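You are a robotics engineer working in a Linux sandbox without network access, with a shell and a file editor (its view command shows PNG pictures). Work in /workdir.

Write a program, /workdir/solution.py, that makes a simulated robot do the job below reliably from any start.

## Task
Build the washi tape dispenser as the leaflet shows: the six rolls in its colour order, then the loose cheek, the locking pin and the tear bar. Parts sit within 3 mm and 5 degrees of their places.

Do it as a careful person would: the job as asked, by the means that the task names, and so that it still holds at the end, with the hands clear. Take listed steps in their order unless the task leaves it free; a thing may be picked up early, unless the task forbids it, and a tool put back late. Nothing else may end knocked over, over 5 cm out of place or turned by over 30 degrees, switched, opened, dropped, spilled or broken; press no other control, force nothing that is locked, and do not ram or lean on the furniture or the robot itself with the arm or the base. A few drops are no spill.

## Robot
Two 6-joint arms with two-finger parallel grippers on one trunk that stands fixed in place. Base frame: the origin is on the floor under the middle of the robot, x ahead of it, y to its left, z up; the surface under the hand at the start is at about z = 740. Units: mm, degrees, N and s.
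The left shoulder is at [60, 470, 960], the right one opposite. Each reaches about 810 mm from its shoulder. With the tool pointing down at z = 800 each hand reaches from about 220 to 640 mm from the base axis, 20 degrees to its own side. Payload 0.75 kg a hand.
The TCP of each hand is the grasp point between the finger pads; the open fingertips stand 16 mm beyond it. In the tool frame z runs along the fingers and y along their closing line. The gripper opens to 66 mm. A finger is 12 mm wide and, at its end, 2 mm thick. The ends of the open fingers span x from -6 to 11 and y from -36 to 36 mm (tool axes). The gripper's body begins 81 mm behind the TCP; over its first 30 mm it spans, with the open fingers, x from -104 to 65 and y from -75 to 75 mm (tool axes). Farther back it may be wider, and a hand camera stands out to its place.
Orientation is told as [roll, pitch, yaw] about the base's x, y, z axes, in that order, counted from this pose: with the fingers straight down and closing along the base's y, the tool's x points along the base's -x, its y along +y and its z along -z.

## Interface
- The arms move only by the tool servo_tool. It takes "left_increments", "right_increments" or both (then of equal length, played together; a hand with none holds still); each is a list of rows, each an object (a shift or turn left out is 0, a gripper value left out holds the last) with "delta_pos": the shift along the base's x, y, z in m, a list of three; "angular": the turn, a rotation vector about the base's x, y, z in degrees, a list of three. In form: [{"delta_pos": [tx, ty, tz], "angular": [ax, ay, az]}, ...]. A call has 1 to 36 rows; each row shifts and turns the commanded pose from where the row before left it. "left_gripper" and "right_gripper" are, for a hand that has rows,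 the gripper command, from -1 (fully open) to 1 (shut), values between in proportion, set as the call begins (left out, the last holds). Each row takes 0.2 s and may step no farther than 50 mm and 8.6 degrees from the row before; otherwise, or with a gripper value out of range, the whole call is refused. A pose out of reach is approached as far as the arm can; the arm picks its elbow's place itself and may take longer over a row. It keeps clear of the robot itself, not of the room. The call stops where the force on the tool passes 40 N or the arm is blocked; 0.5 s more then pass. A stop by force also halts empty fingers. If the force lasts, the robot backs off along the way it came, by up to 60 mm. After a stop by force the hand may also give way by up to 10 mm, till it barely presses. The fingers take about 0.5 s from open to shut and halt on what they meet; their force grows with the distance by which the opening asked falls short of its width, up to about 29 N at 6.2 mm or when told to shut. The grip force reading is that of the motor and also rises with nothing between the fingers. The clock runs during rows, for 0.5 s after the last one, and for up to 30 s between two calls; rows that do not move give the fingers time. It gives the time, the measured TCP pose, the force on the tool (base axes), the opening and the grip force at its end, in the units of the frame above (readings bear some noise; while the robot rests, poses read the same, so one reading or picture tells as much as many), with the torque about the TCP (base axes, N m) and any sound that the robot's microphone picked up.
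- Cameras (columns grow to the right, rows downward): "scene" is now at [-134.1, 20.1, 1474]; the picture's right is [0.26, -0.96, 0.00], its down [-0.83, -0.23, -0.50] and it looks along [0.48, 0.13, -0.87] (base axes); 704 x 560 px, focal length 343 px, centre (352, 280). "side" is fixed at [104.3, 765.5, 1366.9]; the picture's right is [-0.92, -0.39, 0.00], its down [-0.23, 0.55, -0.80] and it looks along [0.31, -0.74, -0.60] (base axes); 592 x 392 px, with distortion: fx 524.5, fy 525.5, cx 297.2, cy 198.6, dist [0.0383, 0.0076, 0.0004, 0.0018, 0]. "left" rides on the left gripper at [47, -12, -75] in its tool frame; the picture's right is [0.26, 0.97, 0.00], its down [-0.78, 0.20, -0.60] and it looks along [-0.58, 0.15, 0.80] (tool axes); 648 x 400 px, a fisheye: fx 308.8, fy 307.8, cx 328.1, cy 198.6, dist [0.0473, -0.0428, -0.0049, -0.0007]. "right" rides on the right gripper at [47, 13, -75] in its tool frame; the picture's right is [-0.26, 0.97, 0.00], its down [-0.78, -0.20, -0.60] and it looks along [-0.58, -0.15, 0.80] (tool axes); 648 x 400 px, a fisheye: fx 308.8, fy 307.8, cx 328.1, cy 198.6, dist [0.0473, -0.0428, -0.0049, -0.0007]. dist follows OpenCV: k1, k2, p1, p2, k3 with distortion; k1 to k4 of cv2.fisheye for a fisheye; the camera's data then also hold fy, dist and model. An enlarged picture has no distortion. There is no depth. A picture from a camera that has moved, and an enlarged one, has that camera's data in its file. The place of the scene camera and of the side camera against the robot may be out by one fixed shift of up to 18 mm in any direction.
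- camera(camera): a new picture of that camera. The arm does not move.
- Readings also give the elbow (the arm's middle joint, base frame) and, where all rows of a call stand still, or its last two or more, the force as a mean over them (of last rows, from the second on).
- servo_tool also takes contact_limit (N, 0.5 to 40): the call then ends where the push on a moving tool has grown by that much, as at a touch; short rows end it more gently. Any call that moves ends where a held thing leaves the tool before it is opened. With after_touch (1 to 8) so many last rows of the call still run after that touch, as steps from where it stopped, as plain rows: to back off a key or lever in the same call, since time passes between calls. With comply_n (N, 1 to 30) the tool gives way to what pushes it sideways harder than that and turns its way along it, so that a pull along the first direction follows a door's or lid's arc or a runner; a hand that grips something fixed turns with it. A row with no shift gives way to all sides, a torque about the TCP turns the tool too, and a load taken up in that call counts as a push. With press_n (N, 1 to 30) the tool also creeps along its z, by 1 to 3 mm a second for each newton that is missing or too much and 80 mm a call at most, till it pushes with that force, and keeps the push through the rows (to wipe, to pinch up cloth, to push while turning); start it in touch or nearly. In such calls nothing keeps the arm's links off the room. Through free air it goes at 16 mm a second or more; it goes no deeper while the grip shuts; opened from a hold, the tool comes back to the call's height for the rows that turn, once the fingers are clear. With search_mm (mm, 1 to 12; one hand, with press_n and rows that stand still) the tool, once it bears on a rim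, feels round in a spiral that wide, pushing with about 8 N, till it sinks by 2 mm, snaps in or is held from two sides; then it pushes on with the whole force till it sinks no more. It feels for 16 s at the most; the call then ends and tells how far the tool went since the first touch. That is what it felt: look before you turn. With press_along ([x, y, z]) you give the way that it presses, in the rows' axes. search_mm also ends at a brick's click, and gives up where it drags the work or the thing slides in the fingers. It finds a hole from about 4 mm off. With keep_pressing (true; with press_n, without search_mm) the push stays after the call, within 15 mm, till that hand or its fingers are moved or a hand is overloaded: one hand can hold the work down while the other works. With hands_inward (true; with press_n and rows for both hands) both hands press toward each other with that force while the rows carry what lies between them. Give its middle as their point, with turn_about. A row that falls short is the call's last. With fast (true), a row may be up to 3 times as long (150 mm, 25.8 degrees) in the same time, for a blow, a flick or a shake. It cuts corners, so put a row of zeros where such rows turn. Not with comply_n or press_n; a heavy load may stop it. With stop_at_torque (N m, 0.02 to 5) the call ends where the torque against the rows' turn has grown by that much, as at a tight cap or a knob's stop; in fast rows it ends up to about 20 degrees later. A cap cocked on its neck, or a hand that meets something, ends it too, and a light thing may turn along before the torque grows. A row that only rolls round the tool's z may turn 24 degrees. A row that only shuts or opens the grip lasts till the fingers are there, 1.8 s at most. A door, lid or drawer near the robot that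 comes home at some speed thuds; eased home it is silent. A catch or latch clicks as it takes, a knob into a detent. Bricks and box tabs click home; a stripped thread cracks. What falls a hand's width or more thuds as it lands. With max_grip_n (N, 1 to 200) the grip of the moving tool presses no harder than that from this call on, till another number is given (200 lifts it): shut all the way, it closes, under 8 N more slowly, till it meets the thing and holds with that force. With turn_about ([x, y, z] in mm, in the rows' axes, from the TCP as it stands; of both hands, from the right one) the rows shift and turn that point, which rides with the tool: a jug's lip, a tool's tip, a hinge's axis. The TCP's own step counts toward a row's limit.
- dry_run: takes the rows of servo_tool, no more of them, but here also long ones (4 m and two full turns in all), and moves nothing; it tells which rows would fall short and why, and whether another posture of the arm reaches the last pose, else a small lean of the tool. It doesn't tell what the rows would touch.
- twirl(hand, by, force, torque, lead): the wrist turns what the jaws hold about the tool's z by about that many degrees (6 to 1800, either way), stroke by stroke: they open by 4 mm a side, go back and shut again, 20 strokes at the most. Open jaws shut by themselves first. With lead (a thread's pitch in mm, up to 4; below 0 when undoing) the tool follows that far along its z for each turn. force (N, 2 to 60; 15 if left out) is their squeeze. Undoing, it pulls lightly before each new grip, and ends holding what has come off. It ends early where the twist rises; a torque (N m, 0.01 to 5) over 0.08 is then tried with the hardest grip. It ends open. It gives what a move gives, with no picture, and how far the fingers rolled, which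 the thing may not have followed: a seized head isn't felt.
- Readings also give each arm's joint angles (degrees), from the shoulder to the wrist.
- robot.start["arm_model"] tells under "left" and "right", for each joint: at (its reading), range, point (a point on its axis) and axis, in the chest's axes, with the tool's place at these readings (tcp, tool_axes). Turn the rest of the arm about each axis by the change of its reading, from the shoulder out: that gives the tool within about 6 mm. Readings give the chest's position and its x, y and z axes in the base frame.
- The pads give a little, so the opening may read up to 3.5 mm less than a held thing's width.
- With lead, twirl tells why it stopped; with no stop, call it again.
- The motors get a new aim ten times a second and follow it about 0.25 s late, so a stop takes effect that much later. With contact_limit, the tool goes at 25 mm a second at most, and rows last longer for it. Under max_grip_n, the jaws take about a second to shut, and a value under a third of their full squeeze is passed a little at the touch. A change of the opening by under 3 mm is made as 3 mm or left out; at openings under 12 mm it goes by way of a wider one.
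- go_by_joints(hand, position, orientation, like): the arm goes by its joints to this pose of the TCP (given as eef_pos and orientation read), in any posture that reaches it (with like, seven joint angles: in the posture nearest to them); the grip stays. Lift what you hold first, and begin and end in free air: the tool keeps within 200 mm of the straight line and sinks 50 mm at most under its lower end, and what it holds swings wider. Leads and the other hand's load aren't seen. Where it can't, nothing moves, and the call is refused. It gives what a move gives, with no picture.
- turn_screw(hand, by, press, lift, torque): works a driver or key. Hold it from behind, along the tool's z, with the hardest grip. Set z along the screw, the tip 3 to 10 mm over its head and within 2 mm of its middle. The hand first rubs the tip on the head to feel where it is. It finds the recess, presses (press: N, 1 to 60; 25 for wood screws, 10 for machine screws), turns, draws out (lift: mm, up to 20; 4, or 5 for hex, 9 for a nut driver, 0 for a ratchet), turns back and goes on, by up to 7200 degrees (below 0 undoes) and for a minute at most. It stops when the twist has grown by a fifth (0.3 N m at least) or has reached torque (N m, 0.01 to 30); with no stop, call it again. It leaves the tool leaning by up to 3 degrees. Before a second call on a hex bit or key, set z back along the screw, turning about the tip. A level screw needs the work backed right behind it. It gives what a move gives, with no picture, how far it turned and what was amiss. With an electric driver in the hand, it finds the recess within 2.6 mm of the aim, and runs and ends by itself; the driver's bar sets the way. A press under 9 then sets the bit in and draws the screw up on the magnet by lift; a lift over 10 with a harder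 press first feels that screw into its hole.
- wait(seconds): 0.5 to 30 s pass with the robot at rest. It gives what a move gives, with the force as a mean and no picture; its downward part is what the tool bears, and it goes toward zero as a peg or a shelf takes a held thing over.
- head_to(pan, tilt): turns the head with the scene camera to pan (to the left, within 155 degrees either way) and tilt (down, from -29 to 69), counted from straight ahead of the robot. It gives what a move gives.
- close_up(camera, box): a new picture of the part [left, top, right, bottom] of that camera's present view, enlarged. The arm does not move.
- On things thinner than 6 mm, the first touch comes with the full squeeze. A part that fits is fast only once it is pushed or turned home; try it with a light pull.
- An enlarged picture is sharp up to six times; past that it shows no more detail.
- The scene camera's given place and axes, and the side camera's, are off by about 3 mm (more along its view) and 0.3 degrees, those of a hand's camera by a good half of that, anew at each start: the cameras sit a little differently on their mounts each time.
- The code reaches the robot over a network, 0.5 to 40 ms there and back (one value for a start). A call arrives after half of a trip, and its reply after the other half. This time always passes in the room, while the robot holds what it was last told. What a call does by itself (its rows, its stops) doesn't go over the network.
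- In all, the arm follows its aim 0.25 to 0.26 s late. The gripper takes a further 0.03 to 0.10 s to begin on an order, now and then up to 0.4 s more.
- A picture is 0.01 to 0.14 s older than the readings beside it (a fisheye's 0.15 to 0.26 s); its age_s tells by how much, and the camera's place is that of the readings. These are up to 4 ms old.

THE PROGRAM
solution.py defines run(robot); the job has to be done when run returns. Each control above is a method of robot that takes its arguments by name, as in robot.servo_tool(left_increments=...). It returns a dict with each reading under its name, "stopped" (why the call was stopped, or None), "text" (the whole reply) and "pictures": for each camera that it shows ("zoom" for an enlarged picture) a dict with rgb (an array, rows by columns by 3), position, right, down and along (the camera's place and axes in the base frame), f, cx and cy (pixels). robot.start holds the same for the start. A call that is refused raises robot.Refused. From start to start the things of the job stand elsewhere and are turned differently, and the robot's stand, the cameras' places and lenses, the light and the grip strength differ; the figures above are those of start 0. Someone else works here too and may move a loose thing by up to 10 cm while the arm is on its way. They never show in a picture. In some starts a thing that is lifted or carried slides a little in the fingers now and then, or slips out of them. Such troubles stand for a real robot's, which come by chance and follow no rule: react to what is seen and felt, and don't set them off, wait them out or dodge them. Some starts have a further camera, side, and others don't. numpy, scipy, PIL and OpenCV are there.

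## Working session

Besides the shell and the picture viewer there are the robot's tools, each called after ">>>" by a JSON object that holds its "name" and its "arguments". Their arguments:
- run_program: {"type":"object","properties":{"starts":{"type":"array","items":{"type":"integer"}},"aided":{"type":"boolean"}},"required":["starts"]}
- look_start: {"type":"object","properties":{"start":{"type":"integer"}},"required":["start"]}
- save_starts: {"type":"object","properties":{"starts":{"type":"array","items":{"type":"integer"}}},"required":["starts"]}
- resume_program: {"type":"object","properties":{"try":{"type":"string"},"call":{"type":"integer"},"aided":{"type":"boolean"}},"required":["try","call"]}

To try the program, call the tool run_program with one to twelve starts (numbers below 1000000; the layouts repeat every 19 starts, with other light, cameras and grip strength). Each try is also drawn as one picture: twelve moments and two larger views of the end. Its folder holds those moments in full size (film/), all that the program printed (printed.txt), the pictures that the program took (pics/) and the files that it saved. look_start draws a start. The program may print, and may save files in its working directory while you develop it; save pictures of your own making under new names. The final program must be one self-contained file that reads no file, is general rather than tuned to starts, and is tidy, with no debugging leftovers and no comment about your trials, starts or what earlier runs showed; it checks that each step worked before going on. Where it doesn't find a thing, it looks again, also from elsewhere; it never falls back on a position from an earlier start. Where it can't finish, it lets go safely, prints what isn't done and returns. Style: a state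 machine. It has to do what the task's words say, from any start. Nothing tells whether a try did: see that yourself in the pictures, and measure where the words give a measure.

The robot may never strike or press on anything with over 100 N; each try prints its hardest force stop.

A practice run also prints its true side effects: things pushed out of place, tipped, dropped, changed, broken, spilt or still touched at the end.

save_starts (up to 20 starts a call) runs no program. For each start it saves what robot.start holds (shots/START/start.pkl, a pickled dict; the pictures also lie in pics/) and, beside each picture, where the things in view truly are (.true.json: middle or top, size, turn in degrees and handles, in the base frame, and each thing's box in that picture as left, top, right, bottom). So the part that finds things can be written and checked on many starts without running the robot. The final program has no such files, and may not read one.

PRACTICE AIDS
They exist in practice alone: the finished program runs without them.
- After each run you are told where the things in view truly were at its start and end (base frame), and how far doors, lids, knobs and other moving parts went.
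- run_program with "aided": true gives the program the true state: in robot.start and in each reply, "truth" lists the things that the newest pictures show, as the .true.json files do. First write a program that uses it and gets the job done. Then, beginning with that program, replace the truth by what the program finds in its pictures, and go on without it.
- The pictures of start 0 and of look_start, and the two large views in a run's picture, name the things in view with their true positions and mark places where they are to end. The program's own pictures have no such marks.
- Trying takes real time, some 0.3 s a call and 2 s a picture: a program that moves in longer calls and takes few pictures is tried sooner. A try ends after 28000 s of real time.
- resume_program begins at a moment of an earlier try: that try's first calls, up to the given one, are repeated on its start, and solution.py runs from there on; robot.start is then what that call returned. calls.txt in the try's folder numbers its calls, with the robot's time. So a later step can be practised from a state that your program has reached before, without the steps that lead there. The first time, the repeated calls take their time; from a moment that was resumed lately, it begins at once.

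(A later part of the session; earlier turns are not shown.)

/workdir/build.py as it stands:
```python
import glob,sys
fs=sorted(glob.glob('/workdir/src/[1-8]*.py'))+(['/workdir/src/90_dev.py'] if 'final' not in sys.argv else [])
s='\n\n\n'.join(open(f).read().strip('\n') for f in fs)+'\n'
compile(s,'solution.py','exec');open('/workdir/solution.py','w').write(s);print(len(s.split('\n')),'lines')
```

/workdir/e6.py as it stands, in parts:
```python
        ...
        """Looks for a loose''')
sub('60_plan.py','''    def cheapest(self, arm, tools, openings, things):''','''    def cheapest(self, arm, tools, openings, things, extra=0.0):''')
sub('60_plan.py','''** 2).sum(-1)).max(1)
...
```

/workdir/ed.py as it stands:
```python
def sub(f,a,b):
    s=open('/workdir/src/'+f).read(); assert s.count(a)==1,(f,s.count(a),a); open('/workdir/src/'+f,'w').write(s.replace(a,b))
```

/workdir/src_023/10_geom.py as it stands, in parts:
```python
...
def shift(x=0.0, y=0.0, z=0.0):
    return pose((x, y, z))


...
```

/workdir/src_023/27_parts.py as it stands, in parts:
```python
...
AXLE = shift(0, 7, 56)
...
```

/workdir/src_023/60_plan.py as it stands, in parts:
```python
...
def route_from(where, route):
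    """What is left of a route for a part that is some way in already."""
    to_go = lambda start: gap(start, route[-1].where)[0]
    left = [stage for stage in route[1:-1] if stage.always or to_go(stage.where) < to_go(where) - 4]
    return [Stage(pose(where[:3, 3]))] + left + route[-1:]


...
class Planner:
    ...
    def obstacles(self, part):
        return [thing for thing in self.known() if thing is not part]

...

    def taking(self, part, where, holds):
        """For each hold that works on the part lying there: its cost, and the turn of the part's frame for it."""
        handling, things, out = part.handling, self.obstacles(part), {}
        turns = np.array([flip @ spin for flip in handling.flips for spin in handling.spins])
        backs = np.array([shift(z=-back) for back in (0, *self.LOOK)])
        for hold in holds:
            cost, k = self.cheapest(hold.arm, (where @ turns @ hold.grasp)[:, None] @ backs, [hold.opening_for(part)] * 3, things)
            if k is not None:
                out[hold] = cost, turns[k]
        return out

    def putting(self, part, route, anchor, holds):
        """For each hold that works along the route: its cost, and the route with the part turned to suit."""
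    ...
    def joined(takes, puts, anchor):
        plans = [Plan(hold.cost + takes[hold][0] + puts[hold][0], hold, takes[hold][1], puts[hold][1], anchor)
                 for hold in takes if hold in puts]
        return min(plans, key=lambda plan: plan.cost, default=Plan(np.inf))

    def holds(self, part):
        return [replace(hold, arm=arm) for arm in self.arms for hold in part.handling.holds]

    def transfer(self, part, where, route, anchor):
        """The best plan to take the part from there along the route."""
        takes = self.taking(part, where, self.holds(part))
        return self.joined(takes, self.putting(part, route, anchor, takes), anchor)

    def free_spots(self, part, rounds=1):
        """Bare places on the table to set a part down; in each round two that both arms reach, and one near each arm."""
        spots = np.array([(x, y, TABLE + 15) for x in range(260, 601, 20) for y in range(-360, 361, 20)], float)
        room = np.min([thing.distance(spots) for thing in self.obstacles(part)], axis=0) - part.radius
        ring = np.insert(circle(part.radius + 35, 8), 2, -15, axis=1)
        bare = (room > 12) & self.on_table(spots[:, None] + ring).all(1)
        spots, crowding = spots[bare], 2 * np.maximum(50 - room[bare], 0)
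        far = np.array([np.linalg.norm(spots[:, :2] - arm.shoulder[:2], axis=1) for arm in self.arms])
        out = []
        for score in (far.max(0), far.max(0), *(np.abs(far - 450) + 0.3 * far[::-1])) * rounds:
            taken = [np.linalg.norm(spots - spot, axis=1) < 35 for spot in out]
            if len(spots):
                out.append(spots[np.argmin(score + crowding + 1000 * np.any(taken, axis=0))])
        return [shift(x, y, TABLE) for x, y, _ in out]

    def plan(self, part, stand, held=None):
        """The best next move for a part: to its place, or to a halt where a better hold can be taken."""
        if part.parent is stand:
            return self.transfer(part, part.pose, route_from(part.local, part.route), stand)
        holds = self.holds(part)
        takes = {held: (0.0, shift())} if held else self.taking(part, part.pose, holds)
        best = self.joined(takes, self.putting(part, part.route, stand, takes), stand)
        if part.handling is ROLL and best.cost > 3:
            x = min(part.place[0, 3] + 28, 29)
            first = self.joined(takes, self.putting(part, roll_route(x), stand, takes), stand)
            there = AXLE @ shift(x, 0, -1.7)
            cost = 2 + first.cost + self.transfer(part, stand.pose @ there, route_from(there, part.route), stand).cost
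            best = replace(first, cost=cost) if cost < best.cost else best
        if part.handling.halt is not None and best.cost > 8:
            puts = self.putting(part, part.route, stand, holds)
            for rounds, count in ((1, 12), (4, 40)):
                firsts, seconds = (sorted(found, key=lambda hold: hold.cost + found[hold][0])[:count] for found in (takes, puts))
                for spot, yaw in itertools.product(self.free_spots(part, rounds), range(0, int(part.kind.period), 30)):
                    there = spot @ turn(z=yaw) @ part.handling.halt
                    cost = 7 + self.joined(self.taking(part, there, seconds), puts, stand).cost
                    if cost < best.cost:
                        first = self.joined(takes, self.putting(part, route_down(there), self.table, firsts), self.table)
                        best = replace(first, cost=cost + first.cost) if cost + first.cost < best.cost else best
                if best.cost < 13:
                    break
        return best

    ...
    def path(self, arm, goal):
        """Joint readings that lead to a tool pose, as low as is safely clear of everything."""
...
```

View /workdir/runs/025_start102/film.png

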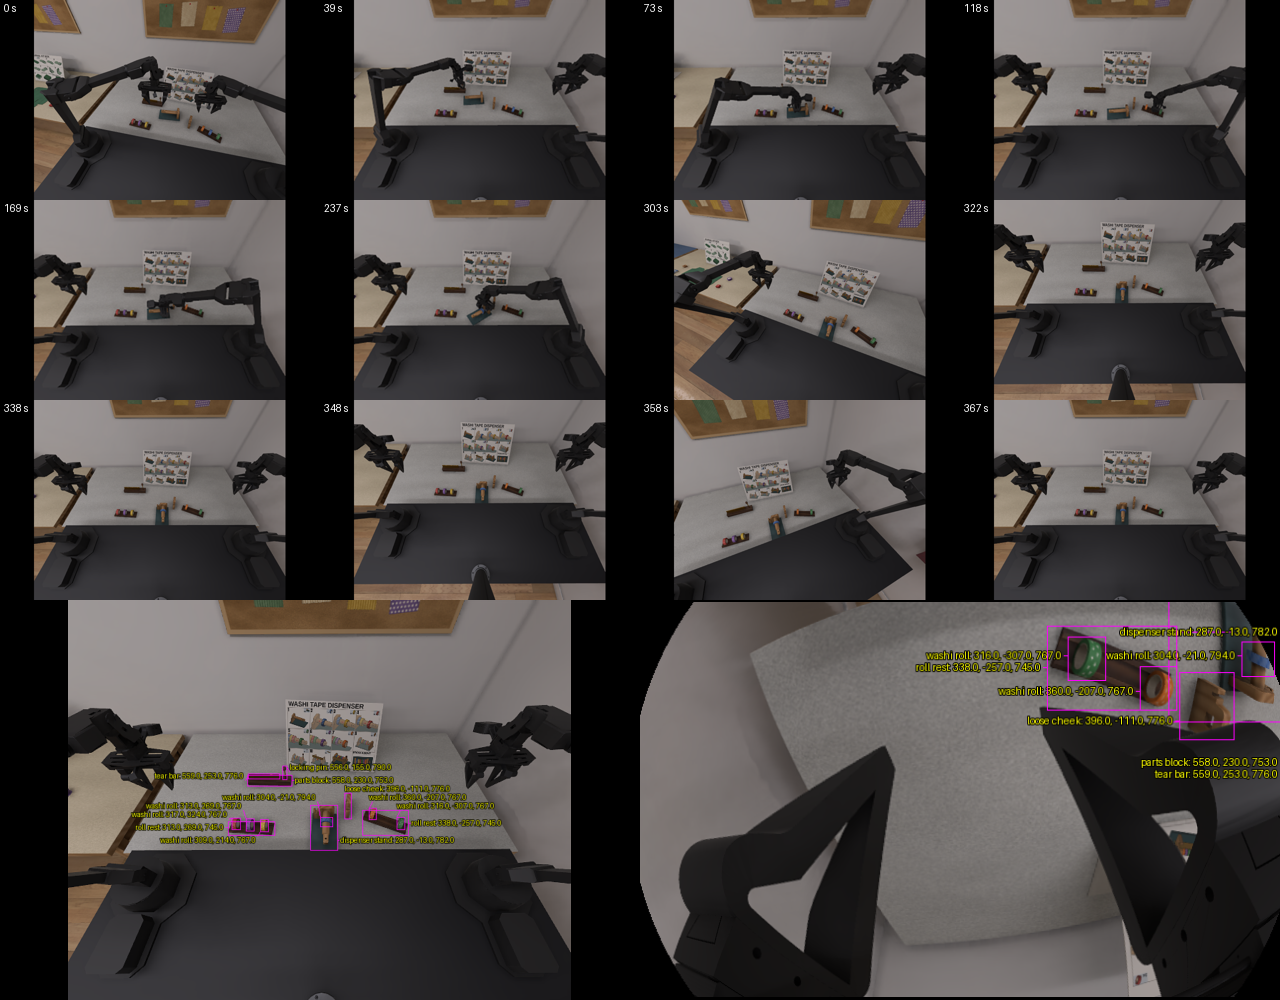

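```bash
cd /workdir && cp solution.py solution_025.py && cp -r src src_025 && ls runs/025_start102 runs/025_start102/pics | head -100 && cut -c1-170 runs/025_start102/calls.txt | sed -n 1,20p
```

```text
runs/025_start102:
calls.txt
film
film.png
pics
printed.txt
solution.py

runs/025_start102/pics:
000_left.json
000_left.png
000_right.json
000_right.png
000_scene.json
000_scene.png
000_side.json
000_side.png
007_scene.json
007_scene.png
008_zoom.json
008_zoom.png
009_zoom.json
009_zoom.png
010_zoom.json
010_zoom.png
011_zoom.json
011_zoom.png
012_zoom.json
012_zoom.png
013_zoom.json
013_zoom.png
015_zoom.json
015_zoom.png
016_zoom.json
016_zoom.png
018_zoom.json
018_zoom.png
019_zoom.json
019_zoom.png
020_zoom.json
020_zoom.png
021_zoom.json
021_zoom.png
022_zoom.json
022_zoom.png
023_zoom.json
023_zoom.png
027_zoom.json
027_zoom.png
030_zoom.json
030_zoom.png
072_zoom.json
072_zoom.png
073_zoom.json
073_zoom.png
074_zoom.json
074_zoom.png
075_zoom.json
075_zoom.png
076_zoom.json
076_zoom.png
079_zoom.json
079_zoom.png
082_zoom.json
082_zoom.png
100_zoom.json
100_zoom.png
108_zoom.json
108_zoom.png
116_zoom.json
116_zoom.png
126_zoom.json
126_zoom.png
130_zoom.json
130_zoom.png
142_zoom.json
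142_zoom.png
143_zoom.json
143_zoom.png
144_zoom.json
144_zoom.png
145_zoom.json
145_zoom.png
146_zoom.json
146_zoom.png
150_zoom.json
150_zoom.png
152_zoom.json
152_zoom.png
175_zoom.json
175_zoom.png
222_zoom.json
222_zoom.png
231_zoom.json
231_zoom.png
232_zoom.json
232_zoom.png
233_zoom.json
233_zoom.png
234_zoom.json
1 8.0 s servo_tool
2 8.7 s servo_tool
3 15.6 s servo_tool
4 16.8 s head_to
5 16.8 s camera
6 17.0 s close_up
7 18.6 s close_up
8 18.9 s close_up
9 19.4 s close_up
10 21.1 s close_up
11 22.0 s close_up
12 23.2 s close_up
13 27.4 s close_up
14 27.6 s close_up
15 28.0 s close_up
16 28.2 s close_up
17 28.8 s close_up
18 29.0 s close_up
19 29.6 s close_up
20 39.2 s servo_tool
```

```bash
cd /workdir && python3 - <<'E'
import glob,json,cv2,numpy as np,os
calls={int(l.split()[0]):l.split() for l in open('runs/025_start102/calls.txt')}
fs=sorted(glob.glob('runs/025_start102/pics/*_zoom.png'))
out=[]
for f in fs:
    j=json.load(open(f[:-4]+'.json')); n=int(os.path.basename(f)[:3])
    pos=j.get('position') or j.get('camera',{}).get('position')
    if pos[2]<1300: out.append((n,f,pos,j))
print(len(out)); print(out[0][3])
for n,f,pos,j in out: print(n,np.round(pos),np.round(j['along'],2))
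ims=[]
for n,f,pos,j in out[2:26]:
    im=cv2.resize(cv2.imread(f),(320,320)); cv2.putText(im,str(n),(5,20),0,0.7,(0,255,255),2); ims.append(im)
while len(ims)%5: ims.append(ims[0]*0)
cv2.imwrite('pics/a.png',np.vstack([np.hstack(ims[i:i+5]) for i in range(0,len(ims),5)]))
E
```

```text
13
{'position': [423.7, 122.7, 935.7], 'right': [0.9484, 0.3154, -0.0341], 'down': [0.2429, -0.6528, 0.7176], 'along': [0.204, -0.6888, -0.6957], 'f': 350.9, 'cx': 333.7, 'cy': 320.5, 'age_s': 0.222}
27 [424. 123. 936.] [ 0.2  -0.69 -0.7 ]
30 [428. 113. 897.] [ 0.22 -0.64 -0.74]
79 [ 296. -319.  908.] [ 0.43  0.58 -0.69]
82 [ 302. -307.  866.] [ 0.45  0.57 -0.69]
100 [272.  42. 896.] [ 0.29  0.72 -0.63]
108 [272.  39. 858.] [ 0.31  0.74 -0.6 ]
116 [275.   4. 858.] [ 0.31  0.73 -0.61]
126 [279. -57. 858.] [ 0.32  0.73 -0.6 ]
130 [280. -66. 858.] [ 0.32  0.73 -0.61]
150 [322.   5. 950.] [-0.14 -0.42 -0.9 ]
152 [324.  13. 908.] [-0.14 -0.44 -0.88]
175 [311.  20. 880.] [-0.01 -0.45 -0.89]
222 [275. -12. 879.] [ 0.44 -0.07 -0.9 ]
```

View /workdir/pics/a.png

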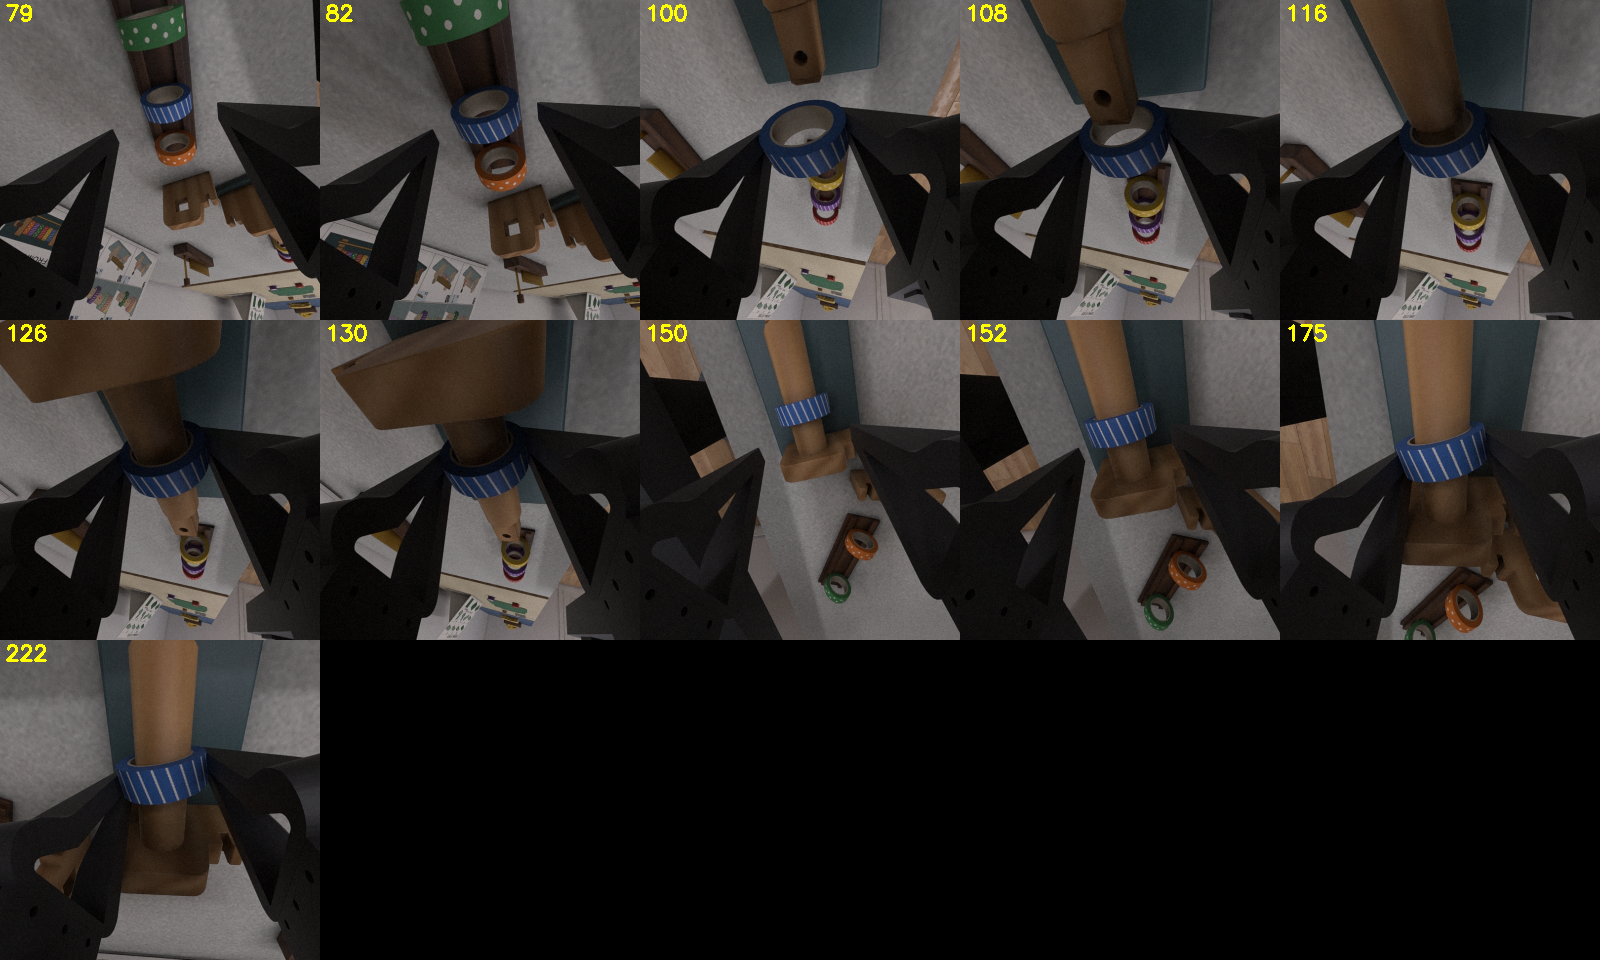

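```bash
cd /workdir && grep -n -v -E "servo_tool$|close_up$" runs/025_start105/calls.txt | head -20;  grep -n -v -E "servo_tool$|close_up$" runs/025_start111/calls.txt | head; cat > hp.py <<'E'
import glob,json,cv2,numpy as np,os,sys
run,a,b=sys.argv[1],int(sys.argv[2]),int(sys.argv[3]); size=int(sys.argv[4]) if len(sys.argv)>4 else 300
ims=[]
for f in sorted(glob.glob(f'runs/{run}/pics/*_zoom.png')):
    n=int(os.path.basename(f).split('_')[0])
    if a<=n<=b:
        im=cv2.imread(f); im=cv2.resize(im,(size,size*im.shape[0]//im.shape[1])); im=np.pad(im,((0,size-im.shape[0]),(0,0),(0,0))); cv2.putText(im,str(n),(5,20),0,0.7,(0,255,255),2); ims.append(im)
k=1500//size
while len(ims)%k: ims.append(ims[0]*0)
cv2.imwrite('pics/a.png',np.vstack([np.hstack(ims[i:i+k]) for i in range(0,len(ims),k)]))
E
for r in 105 111; do python3 - <<E
import glob,json,os
o=[]
for f in sorted(glob.glob('runs/025_start$r/pics/*_zoom.json')):
    j=json.load(open(f)); o.append(os.path.basename(f).split('_')[0]+('h' if j['position'][2]<1300 else ''))
print(' '.join(o))
E
done
```

```text
4:4 17.4 s head_to
5:5 17.4 s camera
4:4 17.8 s head_to
5:5 17.8 s camera
008 009 010 011 012 013 015 016 018 019 020 021 022 023 027h 030h 078 079 080 081 082 085h 087h 102h 108h 115h 129h 133h 143 144 145 146 147 150h 152h 166h 174h 181h 193h 196h 210 211 212 213 214 216h 218h 233h 240h 248h 257h 260h 272 273 274 275 276 278h 280h 294h 302h 308h 315h 320h 323h 331 332 333 334 336 339h 341h 355h 371 372 373 374 375 376h 377 378 379 380 381 382h 383 403 404 405 406 407 408 409 413h 416h 429h 436h 442h 446h 449h 459 460 461 462 463 465h 467h 484h 490h 496h 501h 511 512 513 514 515 518h 521h 534h 547h 552h 556h 562h 565h 575 576 577 578 581h 585h 602h 603 611h 612 619h 620 625h 626 634h 635 637h 638 643h 644 649h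 650 660 661 662 663 665h 668h 682h 683 696h 697 702h 703 707h 708 711h 712 725 726 727 728
008 009 010 011 012 013 015 016 017 019 020 021 022 024 025 026 027 028 029 030 031 035h 038h 087 088 089 090 091 092 093 096h 099h 116h 123h 135h 140h 152h 155h 165 166 167 168 169 170 171 172 173 177h 179h 193h 199h 209 210 211 212 213 214 215 216 217 221h 223h 238h 248h 254h 266h 269h 283 284 285 286 287 288 289 290 292h 294h 308h 316h 324h 334h 339h 349 350 351 352 353 354 355 357h 360h 375h 383h 392h 399h 402h 408h 416 417 418 419 420 421 425h 427h 440h 451h 461h 467h 473h 481 482 483 484 485 486 489h 492h 509h 517h 524h 531h 539 540 541 542 543 544 548h 550h 562h 570h 581 582 583 584 585 588h 591h 614 615 616 617 618 619 622h 626h 637h 645h 649h 653h 656h 667 668 669 670 673h 676h 696h 697 705h 706 708h 709 713h 714 722h 723 730h 731 741 742 743 744 746h 750h 763h 764 775h 776 783h 784 786h 787 793h 794 796h 797 802h 803 818 819 820 821
```

```bash
cd /workdir && python3 hp.py 025_start105 341 416 300
```

```text
(no output)
```

View /workdir/pics/a.png

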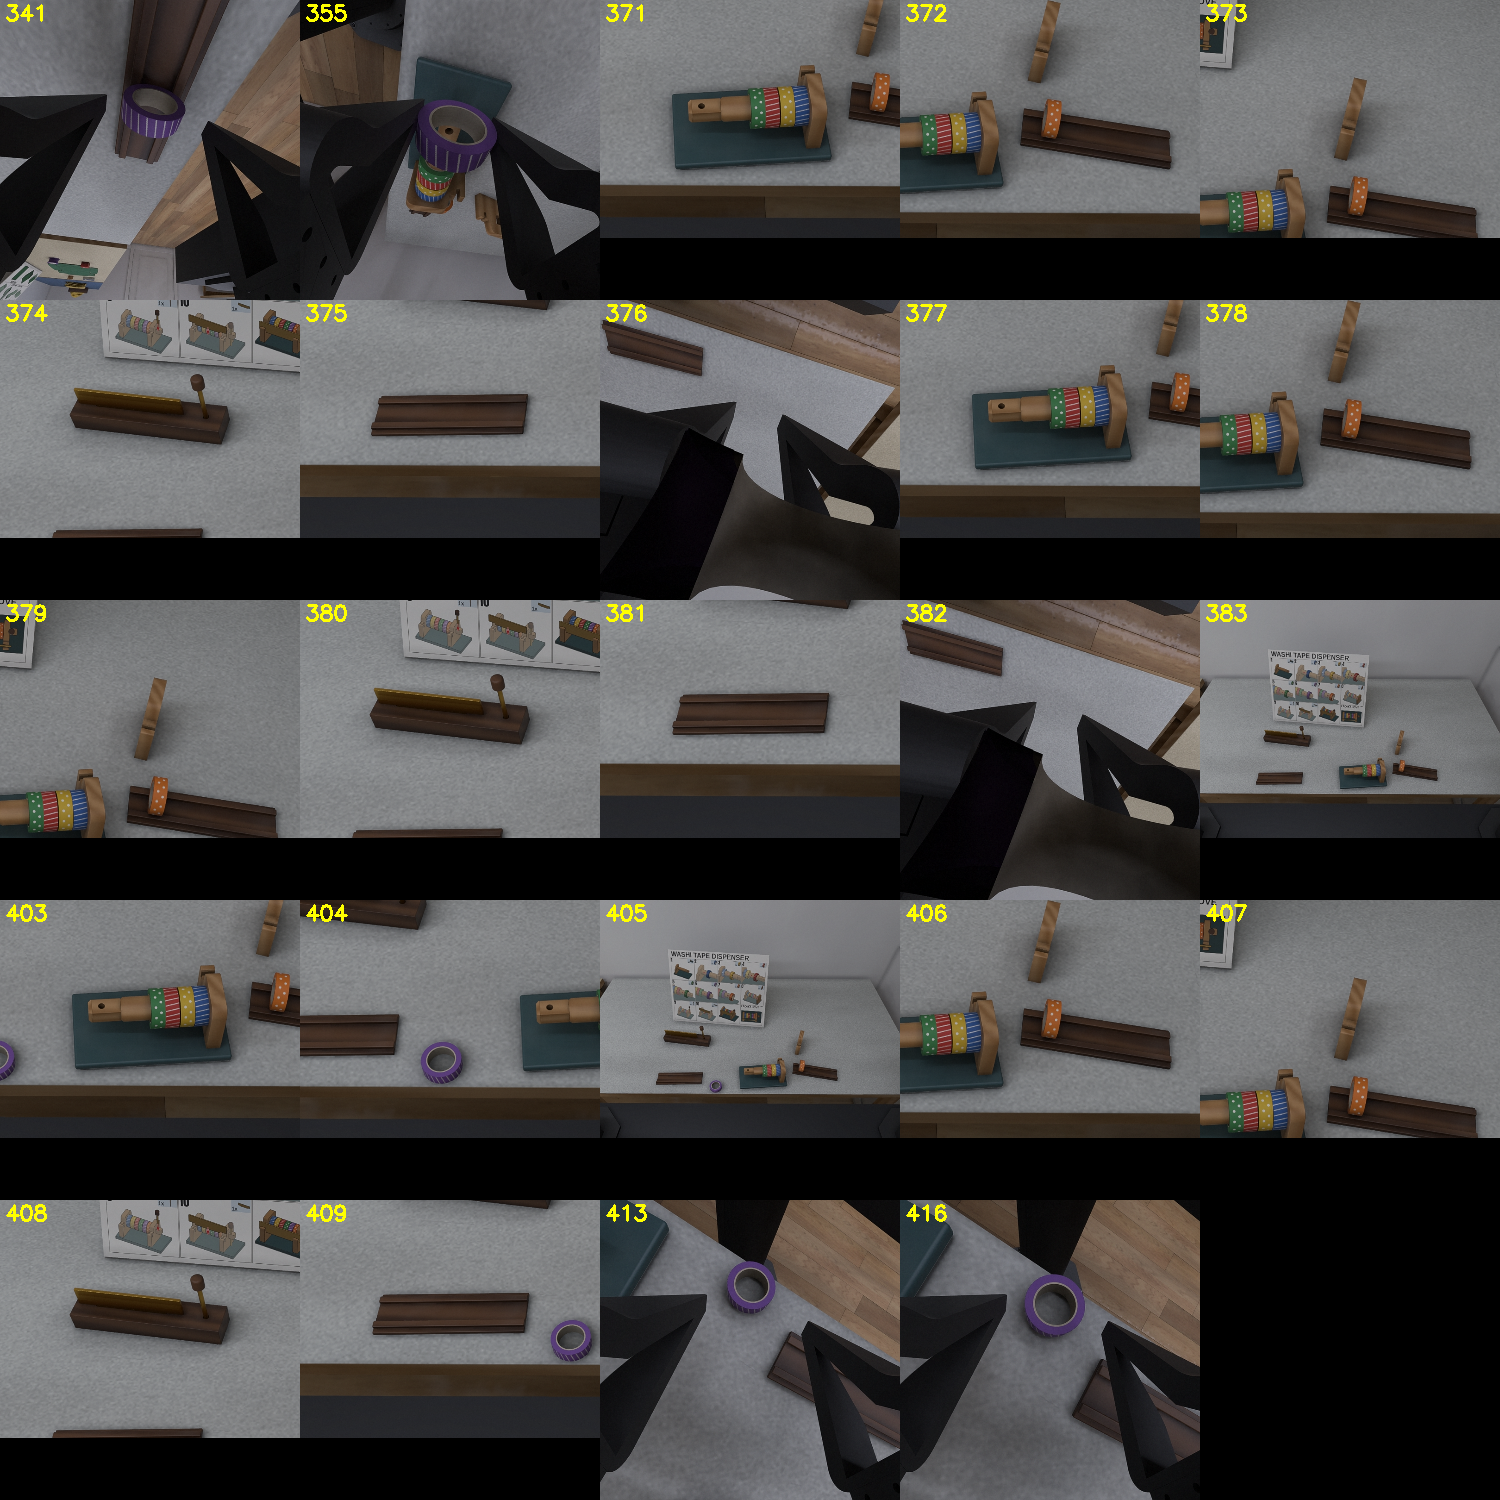

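```bash
cd /workdir && python3 hp.py 025_start111 585 637 300; cut -c1-60 runs/025_start111/calls.txt | sed -n 540,580p | tr '\n' ';'
```

```text
540 781.9 s servo_tool;541 783.0 s servo_tool;542 783.5 s close_up;543 784.9 s servo_tool;544 786.0 s servo_tool;545 787.1 s servo_tool;546 788.3 s servo_tool;547 789.4 s servo_tool;548 790.5 s servo_tool;549 792.1 s servo_tool;550 793.2 s servo_tool;551 794.4 s servo_tool;552 795.5 s servo_tool;553 799.9 s servo_tool;554 801.3 s servo_tool;555 802.4 s servo_tool;556 803.6 s servo_tool;557 804.7 s servo_tool;558 805.8 s servo_tool;559 807.0 s servo_tool;560 808.1 s servo_tool;561 809.4 s servo_tool;562 817.2 s servo_tool;563 819.1 s servo_tool;564 819.2 s close_up;565 819.7 s close_up;566 819.9 s close_up;567 820.8 s close_up;568 821.1 s close_up;569 821.3 s close_up;570 829.7 s servo_tool;571 830.6 s servo_tool;572 831.0 s close_up;573 833.1 s servo_tool;574 834.2 s servo_tool;575 834.7 s close_up;576 836.2 s servo_tool;577 837.3 s servo_tool;578 838.4 s servo_tool;579 839.6 s servo_tool;580 840.7 s servo_tool;
```

View /workdir/pics/a.png

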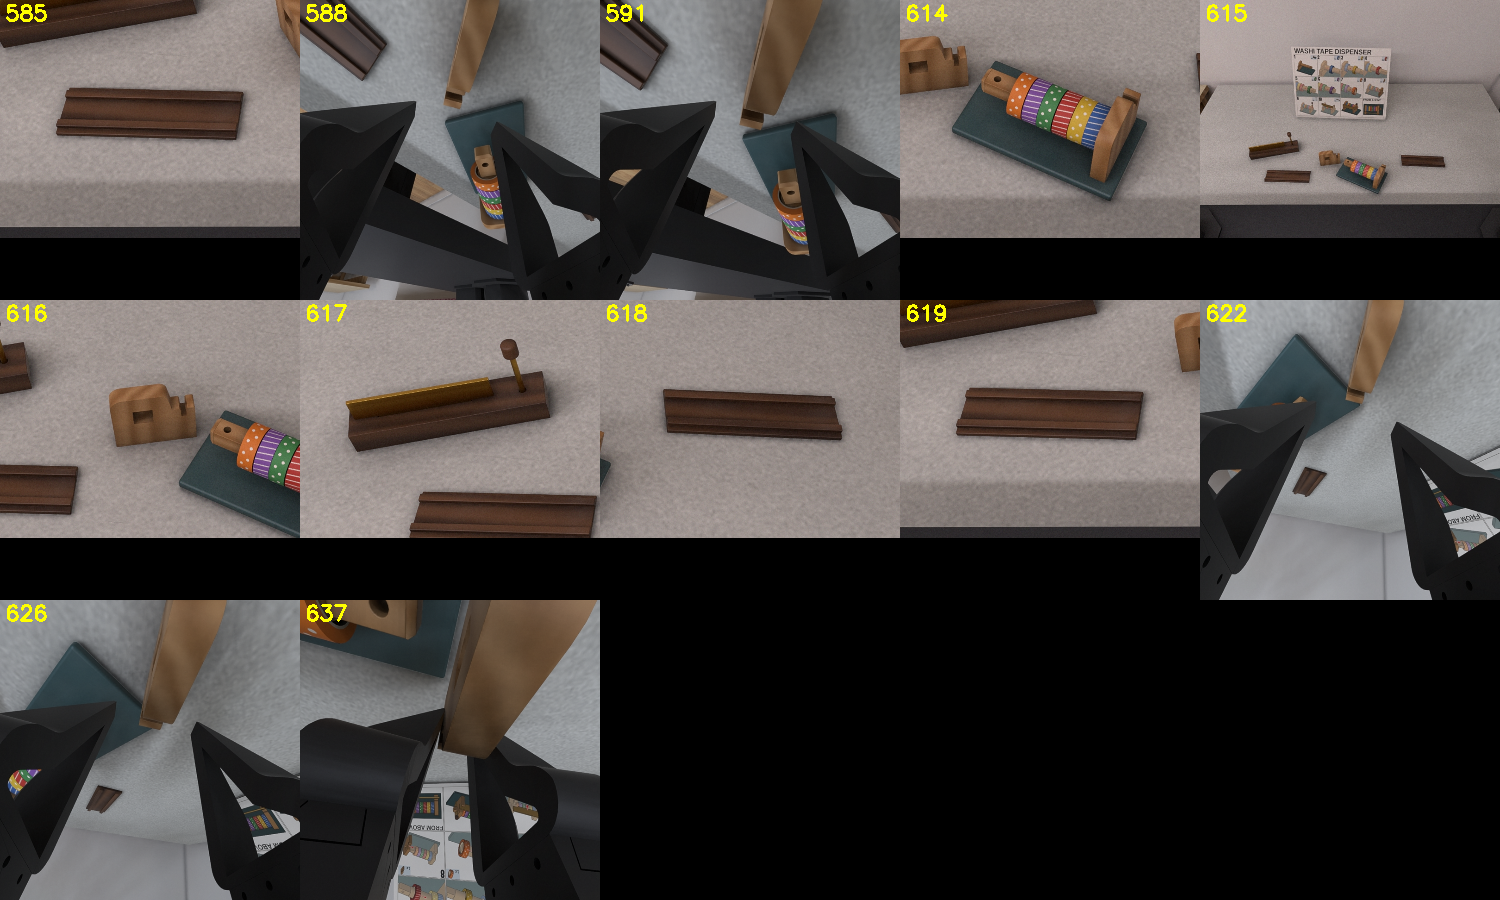

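```bash
cd /workdir && python3 - <<'E'
from ed import sub
sub('60_plan.py', '''    def taking(self, part, where, holds):
        """For each hold that works on the part lying there: its cost, and the turn of the part's frame for it."""
        handling, things, out = part.handling, self.obstacles(part), {}
        turns = np.array([flip @ spin for flip in handling.flips for spin in handling.spins])
        backs = np.array([shift(z=-back) for back in (0, *self.LOOK)])
        for hold in holds:
''', '''    def taking(self, part, where, holds, like=None):
        """For each hold that works on the part lying there: its cost, and the turn of the part's frame for it.

        like gives for each hold a pose that the part's frame has to be turned like.
        """
        handling, things, out = part.handling, self.obstacles(part), {}
        every = np.array([flip @ spin for flip in handling.flips for spin in handling.spins])
        backs = np.array([shift(z=-back) for back in (0, *self.LOOK)])
        for hold in holds:
            turns = every[[((where @ every) * like[hold])[:, :3, :3].sum((1, 2)).argmax()]] if like else every
''')
sub('60_plan.py', '''    def free_spots(self, part, rounds=1):''', '''    def nudge(self, part, local, stand):
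        """The best plan to lead a part on from where it lies on the stand, without turning it."""
        puts = self.putting(part, route_from(local, part.route), stand, self.holds(part))
        like = {hold: stand.pose @ route[0].where for hold, (_, route) in puts.items()}
        return self.joined(self.taking(part, stand.pose @ local, puts, like), puts, stand)

    def free_spots(self, part, rounds=1):''')
sub('60_plan.py', "            return self.transfer(part, part.pose, route_from(part.local, part.route), stand)", "            return self.nudge(part, part.local, stand)")
sub('60_plan.py', '''            there = AXLE @ shift(x, 0, -1.7)
            cost = 2 + first.cost + self.transfer(part, stand.pose @ there, route_from(there, part.route), stand).cost
''', '''            cost = 2 + first.cost + self.nudge(part, AXLE @ shift(x, 0, -1.7), stand).cost
''')
E
cat p2.py rl.py; cat p1.py | head -70; cat lg.sh
```

```text
exec(open('/workdir/rl.py').read())
def endstate(r):
    d=rundir(r);E=pickle.load(open(d+'/end.pkl','rb'));job=Job(Fake(0));L=pickle.load(open(d+'/looks.pkl','rb'))
    for t,(loc,par) in zip(job.head.things,L[-1]['things']):
        if t.name in E and t.name!='rest': t.put(E[t.name])
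        elif t.name=='rest': t.local=loc
    for l in L: job.arms[l['arm']=='right'].bias=l['bias']*np.r_[np.ones(9),np.zeros(6)]
    job.planner.on_table=lambda p:p[...,0]>250
    return job
if __name__=='__main__':
    job=endstate(sys.argv[1]);P=job.planner;c=job.rest[0];print(c.pose[:3,3],yaw_of(c.pose),[a.bias[:9] for a in job.arms])
    for h in P.holds(c):
        if h.arm.name=='right':
            t=c.pose@h.grasp;q=h.arm.solve([t@shift(z=-b) for b in (0,30,70)])
            if not np.isnan(q[0]).any(): print(h.cost,t[:3,2],q[0].round(),h.arm.spare(q).min(0).round(),round(h.arm.room(q[0],50,P.obstacles(c)),1) )
exec(open('/workdir/load.py').read())
import json
class Fake:
    Refused=Exception
    def __init__(s,st): s.start=pickle.load(open('/workdir/shots/0/start.pkl','rb'))
    def close_up(s,camera,**k): return {'pictures':{'zoom':s.pic if camera!='scene' else s.scene()}}
def rundir(r): return sorted(glob.glob(f'/workdir/runs/{r}*'))[0]
def picture(d,call):
    k=[int(l.split()[0]) for l in open(d+'/calls.txt') if 'close_up' in l].index(call)
    f=sorted(glob.glob(f'{d}/pics/*_zoom.png'),key=lambda f:int(f.split('/')[-1].split('_')[0]))[k];p=json.load(open(f[:-3]+'json'));p['rgb']=np.array(Image.open(f).convert('RGB'));return p
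def restore(r,n):
    d=rundir(r);L=[l for l in pickle.load(open(d+'/looks.pkl','rb')) if l['n']==n][-1]
    rb=Fake(0);job=Job(rb);rb.pic=picture(d,L['call']);rb.scene=lambda:picture(d,L['call']+1);arm=job.arms[L['arm']=='right'];arm.white=L['white']
    arm.bias,arm.spread,arm.joints,arm.opening=L['bias'].copy(),L['spread'].copy(),L['joints'],L['opening'];arm.grip.local=L['grip'];arm.settled=L.get('settled',L['grip'])
    arm.tool.local=arm.tool_at(arm.joints)
    for f,sd in zip(arm.fingers,(1,-1)): f.local=shift(y=sd*arm.opening/2)
    for t,(loc,par) in zip(job.head.things,L['things']):
        t.local=loc;t.parent={None:None,'stand':job.stand,'grip':arm.grip}[par]
        if par=='grip': arm.held=t
    if 'head' in L:
        h=job.head;h.mount.local,h.camera.local,h.white=L['head'];h.enlarged=lambda pts:View(rb.scene(),h.camera,h.white)
    return job,arm,(job.head.things[L['target']] if L['target'] is not None else None)
from world import *
ims=[]
for st in (map(int,sys.argv[1:]) if sys.argv[1:] else range(19)):
    T=world(st);r=FR(st);arms=[Arm(r,'left'),Arm(r,'right')];P=Planner(arms,lambda:list(T.values()),lambda p:p[...,0]>250);S=T['stand'];t0=time.time()
    if st in(5,9): T['leaflet'].put(shift(640,0,740)@turn(z=-90))
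    w=P.handy_spot(S) if os.environ.get('DRAW') else None;d=[round(np.linalg.norm(apply(S.pose,p)[:2]-a.shoulder[:2])) for a in arms for p in((88,7,0),(30,-32,0))]
    im=np.full((450,400,3),255,np.uint8)
    def draw(t,c):
        for p in apply(t.pose,t.cloud): cv2.circle(im,(int(225-p[1]/2.2),int(450-p[0]/2.2)),1,c,-1)
    for t in T.values(): draw(t,(0,0,0))
    if w is not None:
        pl=P.transfer(S,S.pose,[Stage(S.pose),Stage(w)],P.table);d=(gap(S.pose,w)[0].round(),pl.hold and pl.hold.arm.name,round(pl.cost,1));S.put(w);draw(S,(0,0,255))
    out=f'{st:2d} {S.local[0,3]:4.0f} {S.local[1,3]:4.0f} {yaw_of(S.pose):5.0f} |'
    for n in ORDER+['cheek','pin','bar']:
        p=T[n];out+=' '
        for leg in range(3):
            pl=P.plan(p,S)
            if not pl.hold: out+='INF';break
            out+=pl.hold.arm.name[0]+('T' if pl.anchor is P.table else '')+'%.1f'%pl.cost
            e=pl.anchor.pose@pl.route[-1].where
            if gap(e,S.pose@p.place)[0]<2.5: break
            if pl.anchor is S: p.put(S.pose@AXLE@shift(pl.route[-1].where[0,3],0,-1.7),S)
            else: p.put(shift(z=1)@e);draw(p,(255,0,0))
        p.put(S.pose@p.place,S)
    print(out,*d,'%.0fs'%(time.time()-t0),flush=True);ims.append(im)
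montage([cv2.copyMakeBorder(i[:400],0,0,0,0,0) for i in ims],'pics/a.png',5,330)
#!/bin/bash
# lg.sh RUN t0 t1 [pattern]
awk -v a=$2 -v b=$3 '$1+0>=a && $1+0<=b' runs/$1/dev.txt | grep -E "${4:-.}" | sed -E 's/ +/ /g; s/\[ /[/g; s/ \]/]/g; s/\. / /g; s/\.\]/]/g' | cut -c1-${5:-200}
```

```bash
cd /workdir && python3 build.py && (DRAW=1 python3 p1.py > p1_new.txt 2>&1 &) ; cd /workdir; python3 - <<'E'
import cv2,glob,numpy as np
ims=[]
for s in (76,77,81,84,85,91):
    f=sorted(glob.glob(f'runs/024_start{s}/o*_all.jpg'))[-1]; im=cv2.imread(f); h,w=im.shape[:2]
    im=im[int(h*0.3):int(h*0.85),int(w*0.1):int(w*0.9)]; im=cv2.resize(im,None,fx=1.35,fy=1.35); cv2.putText(im,str(s),(5,20),0,0.7,(0,255,255),2); ims.append(im)
cv2.imwrite('pics/b.png',np.vstack([np.hstack(ims[i:i+2]) for i in (0,2,4)]))
E
```

```text
1965 lines
```

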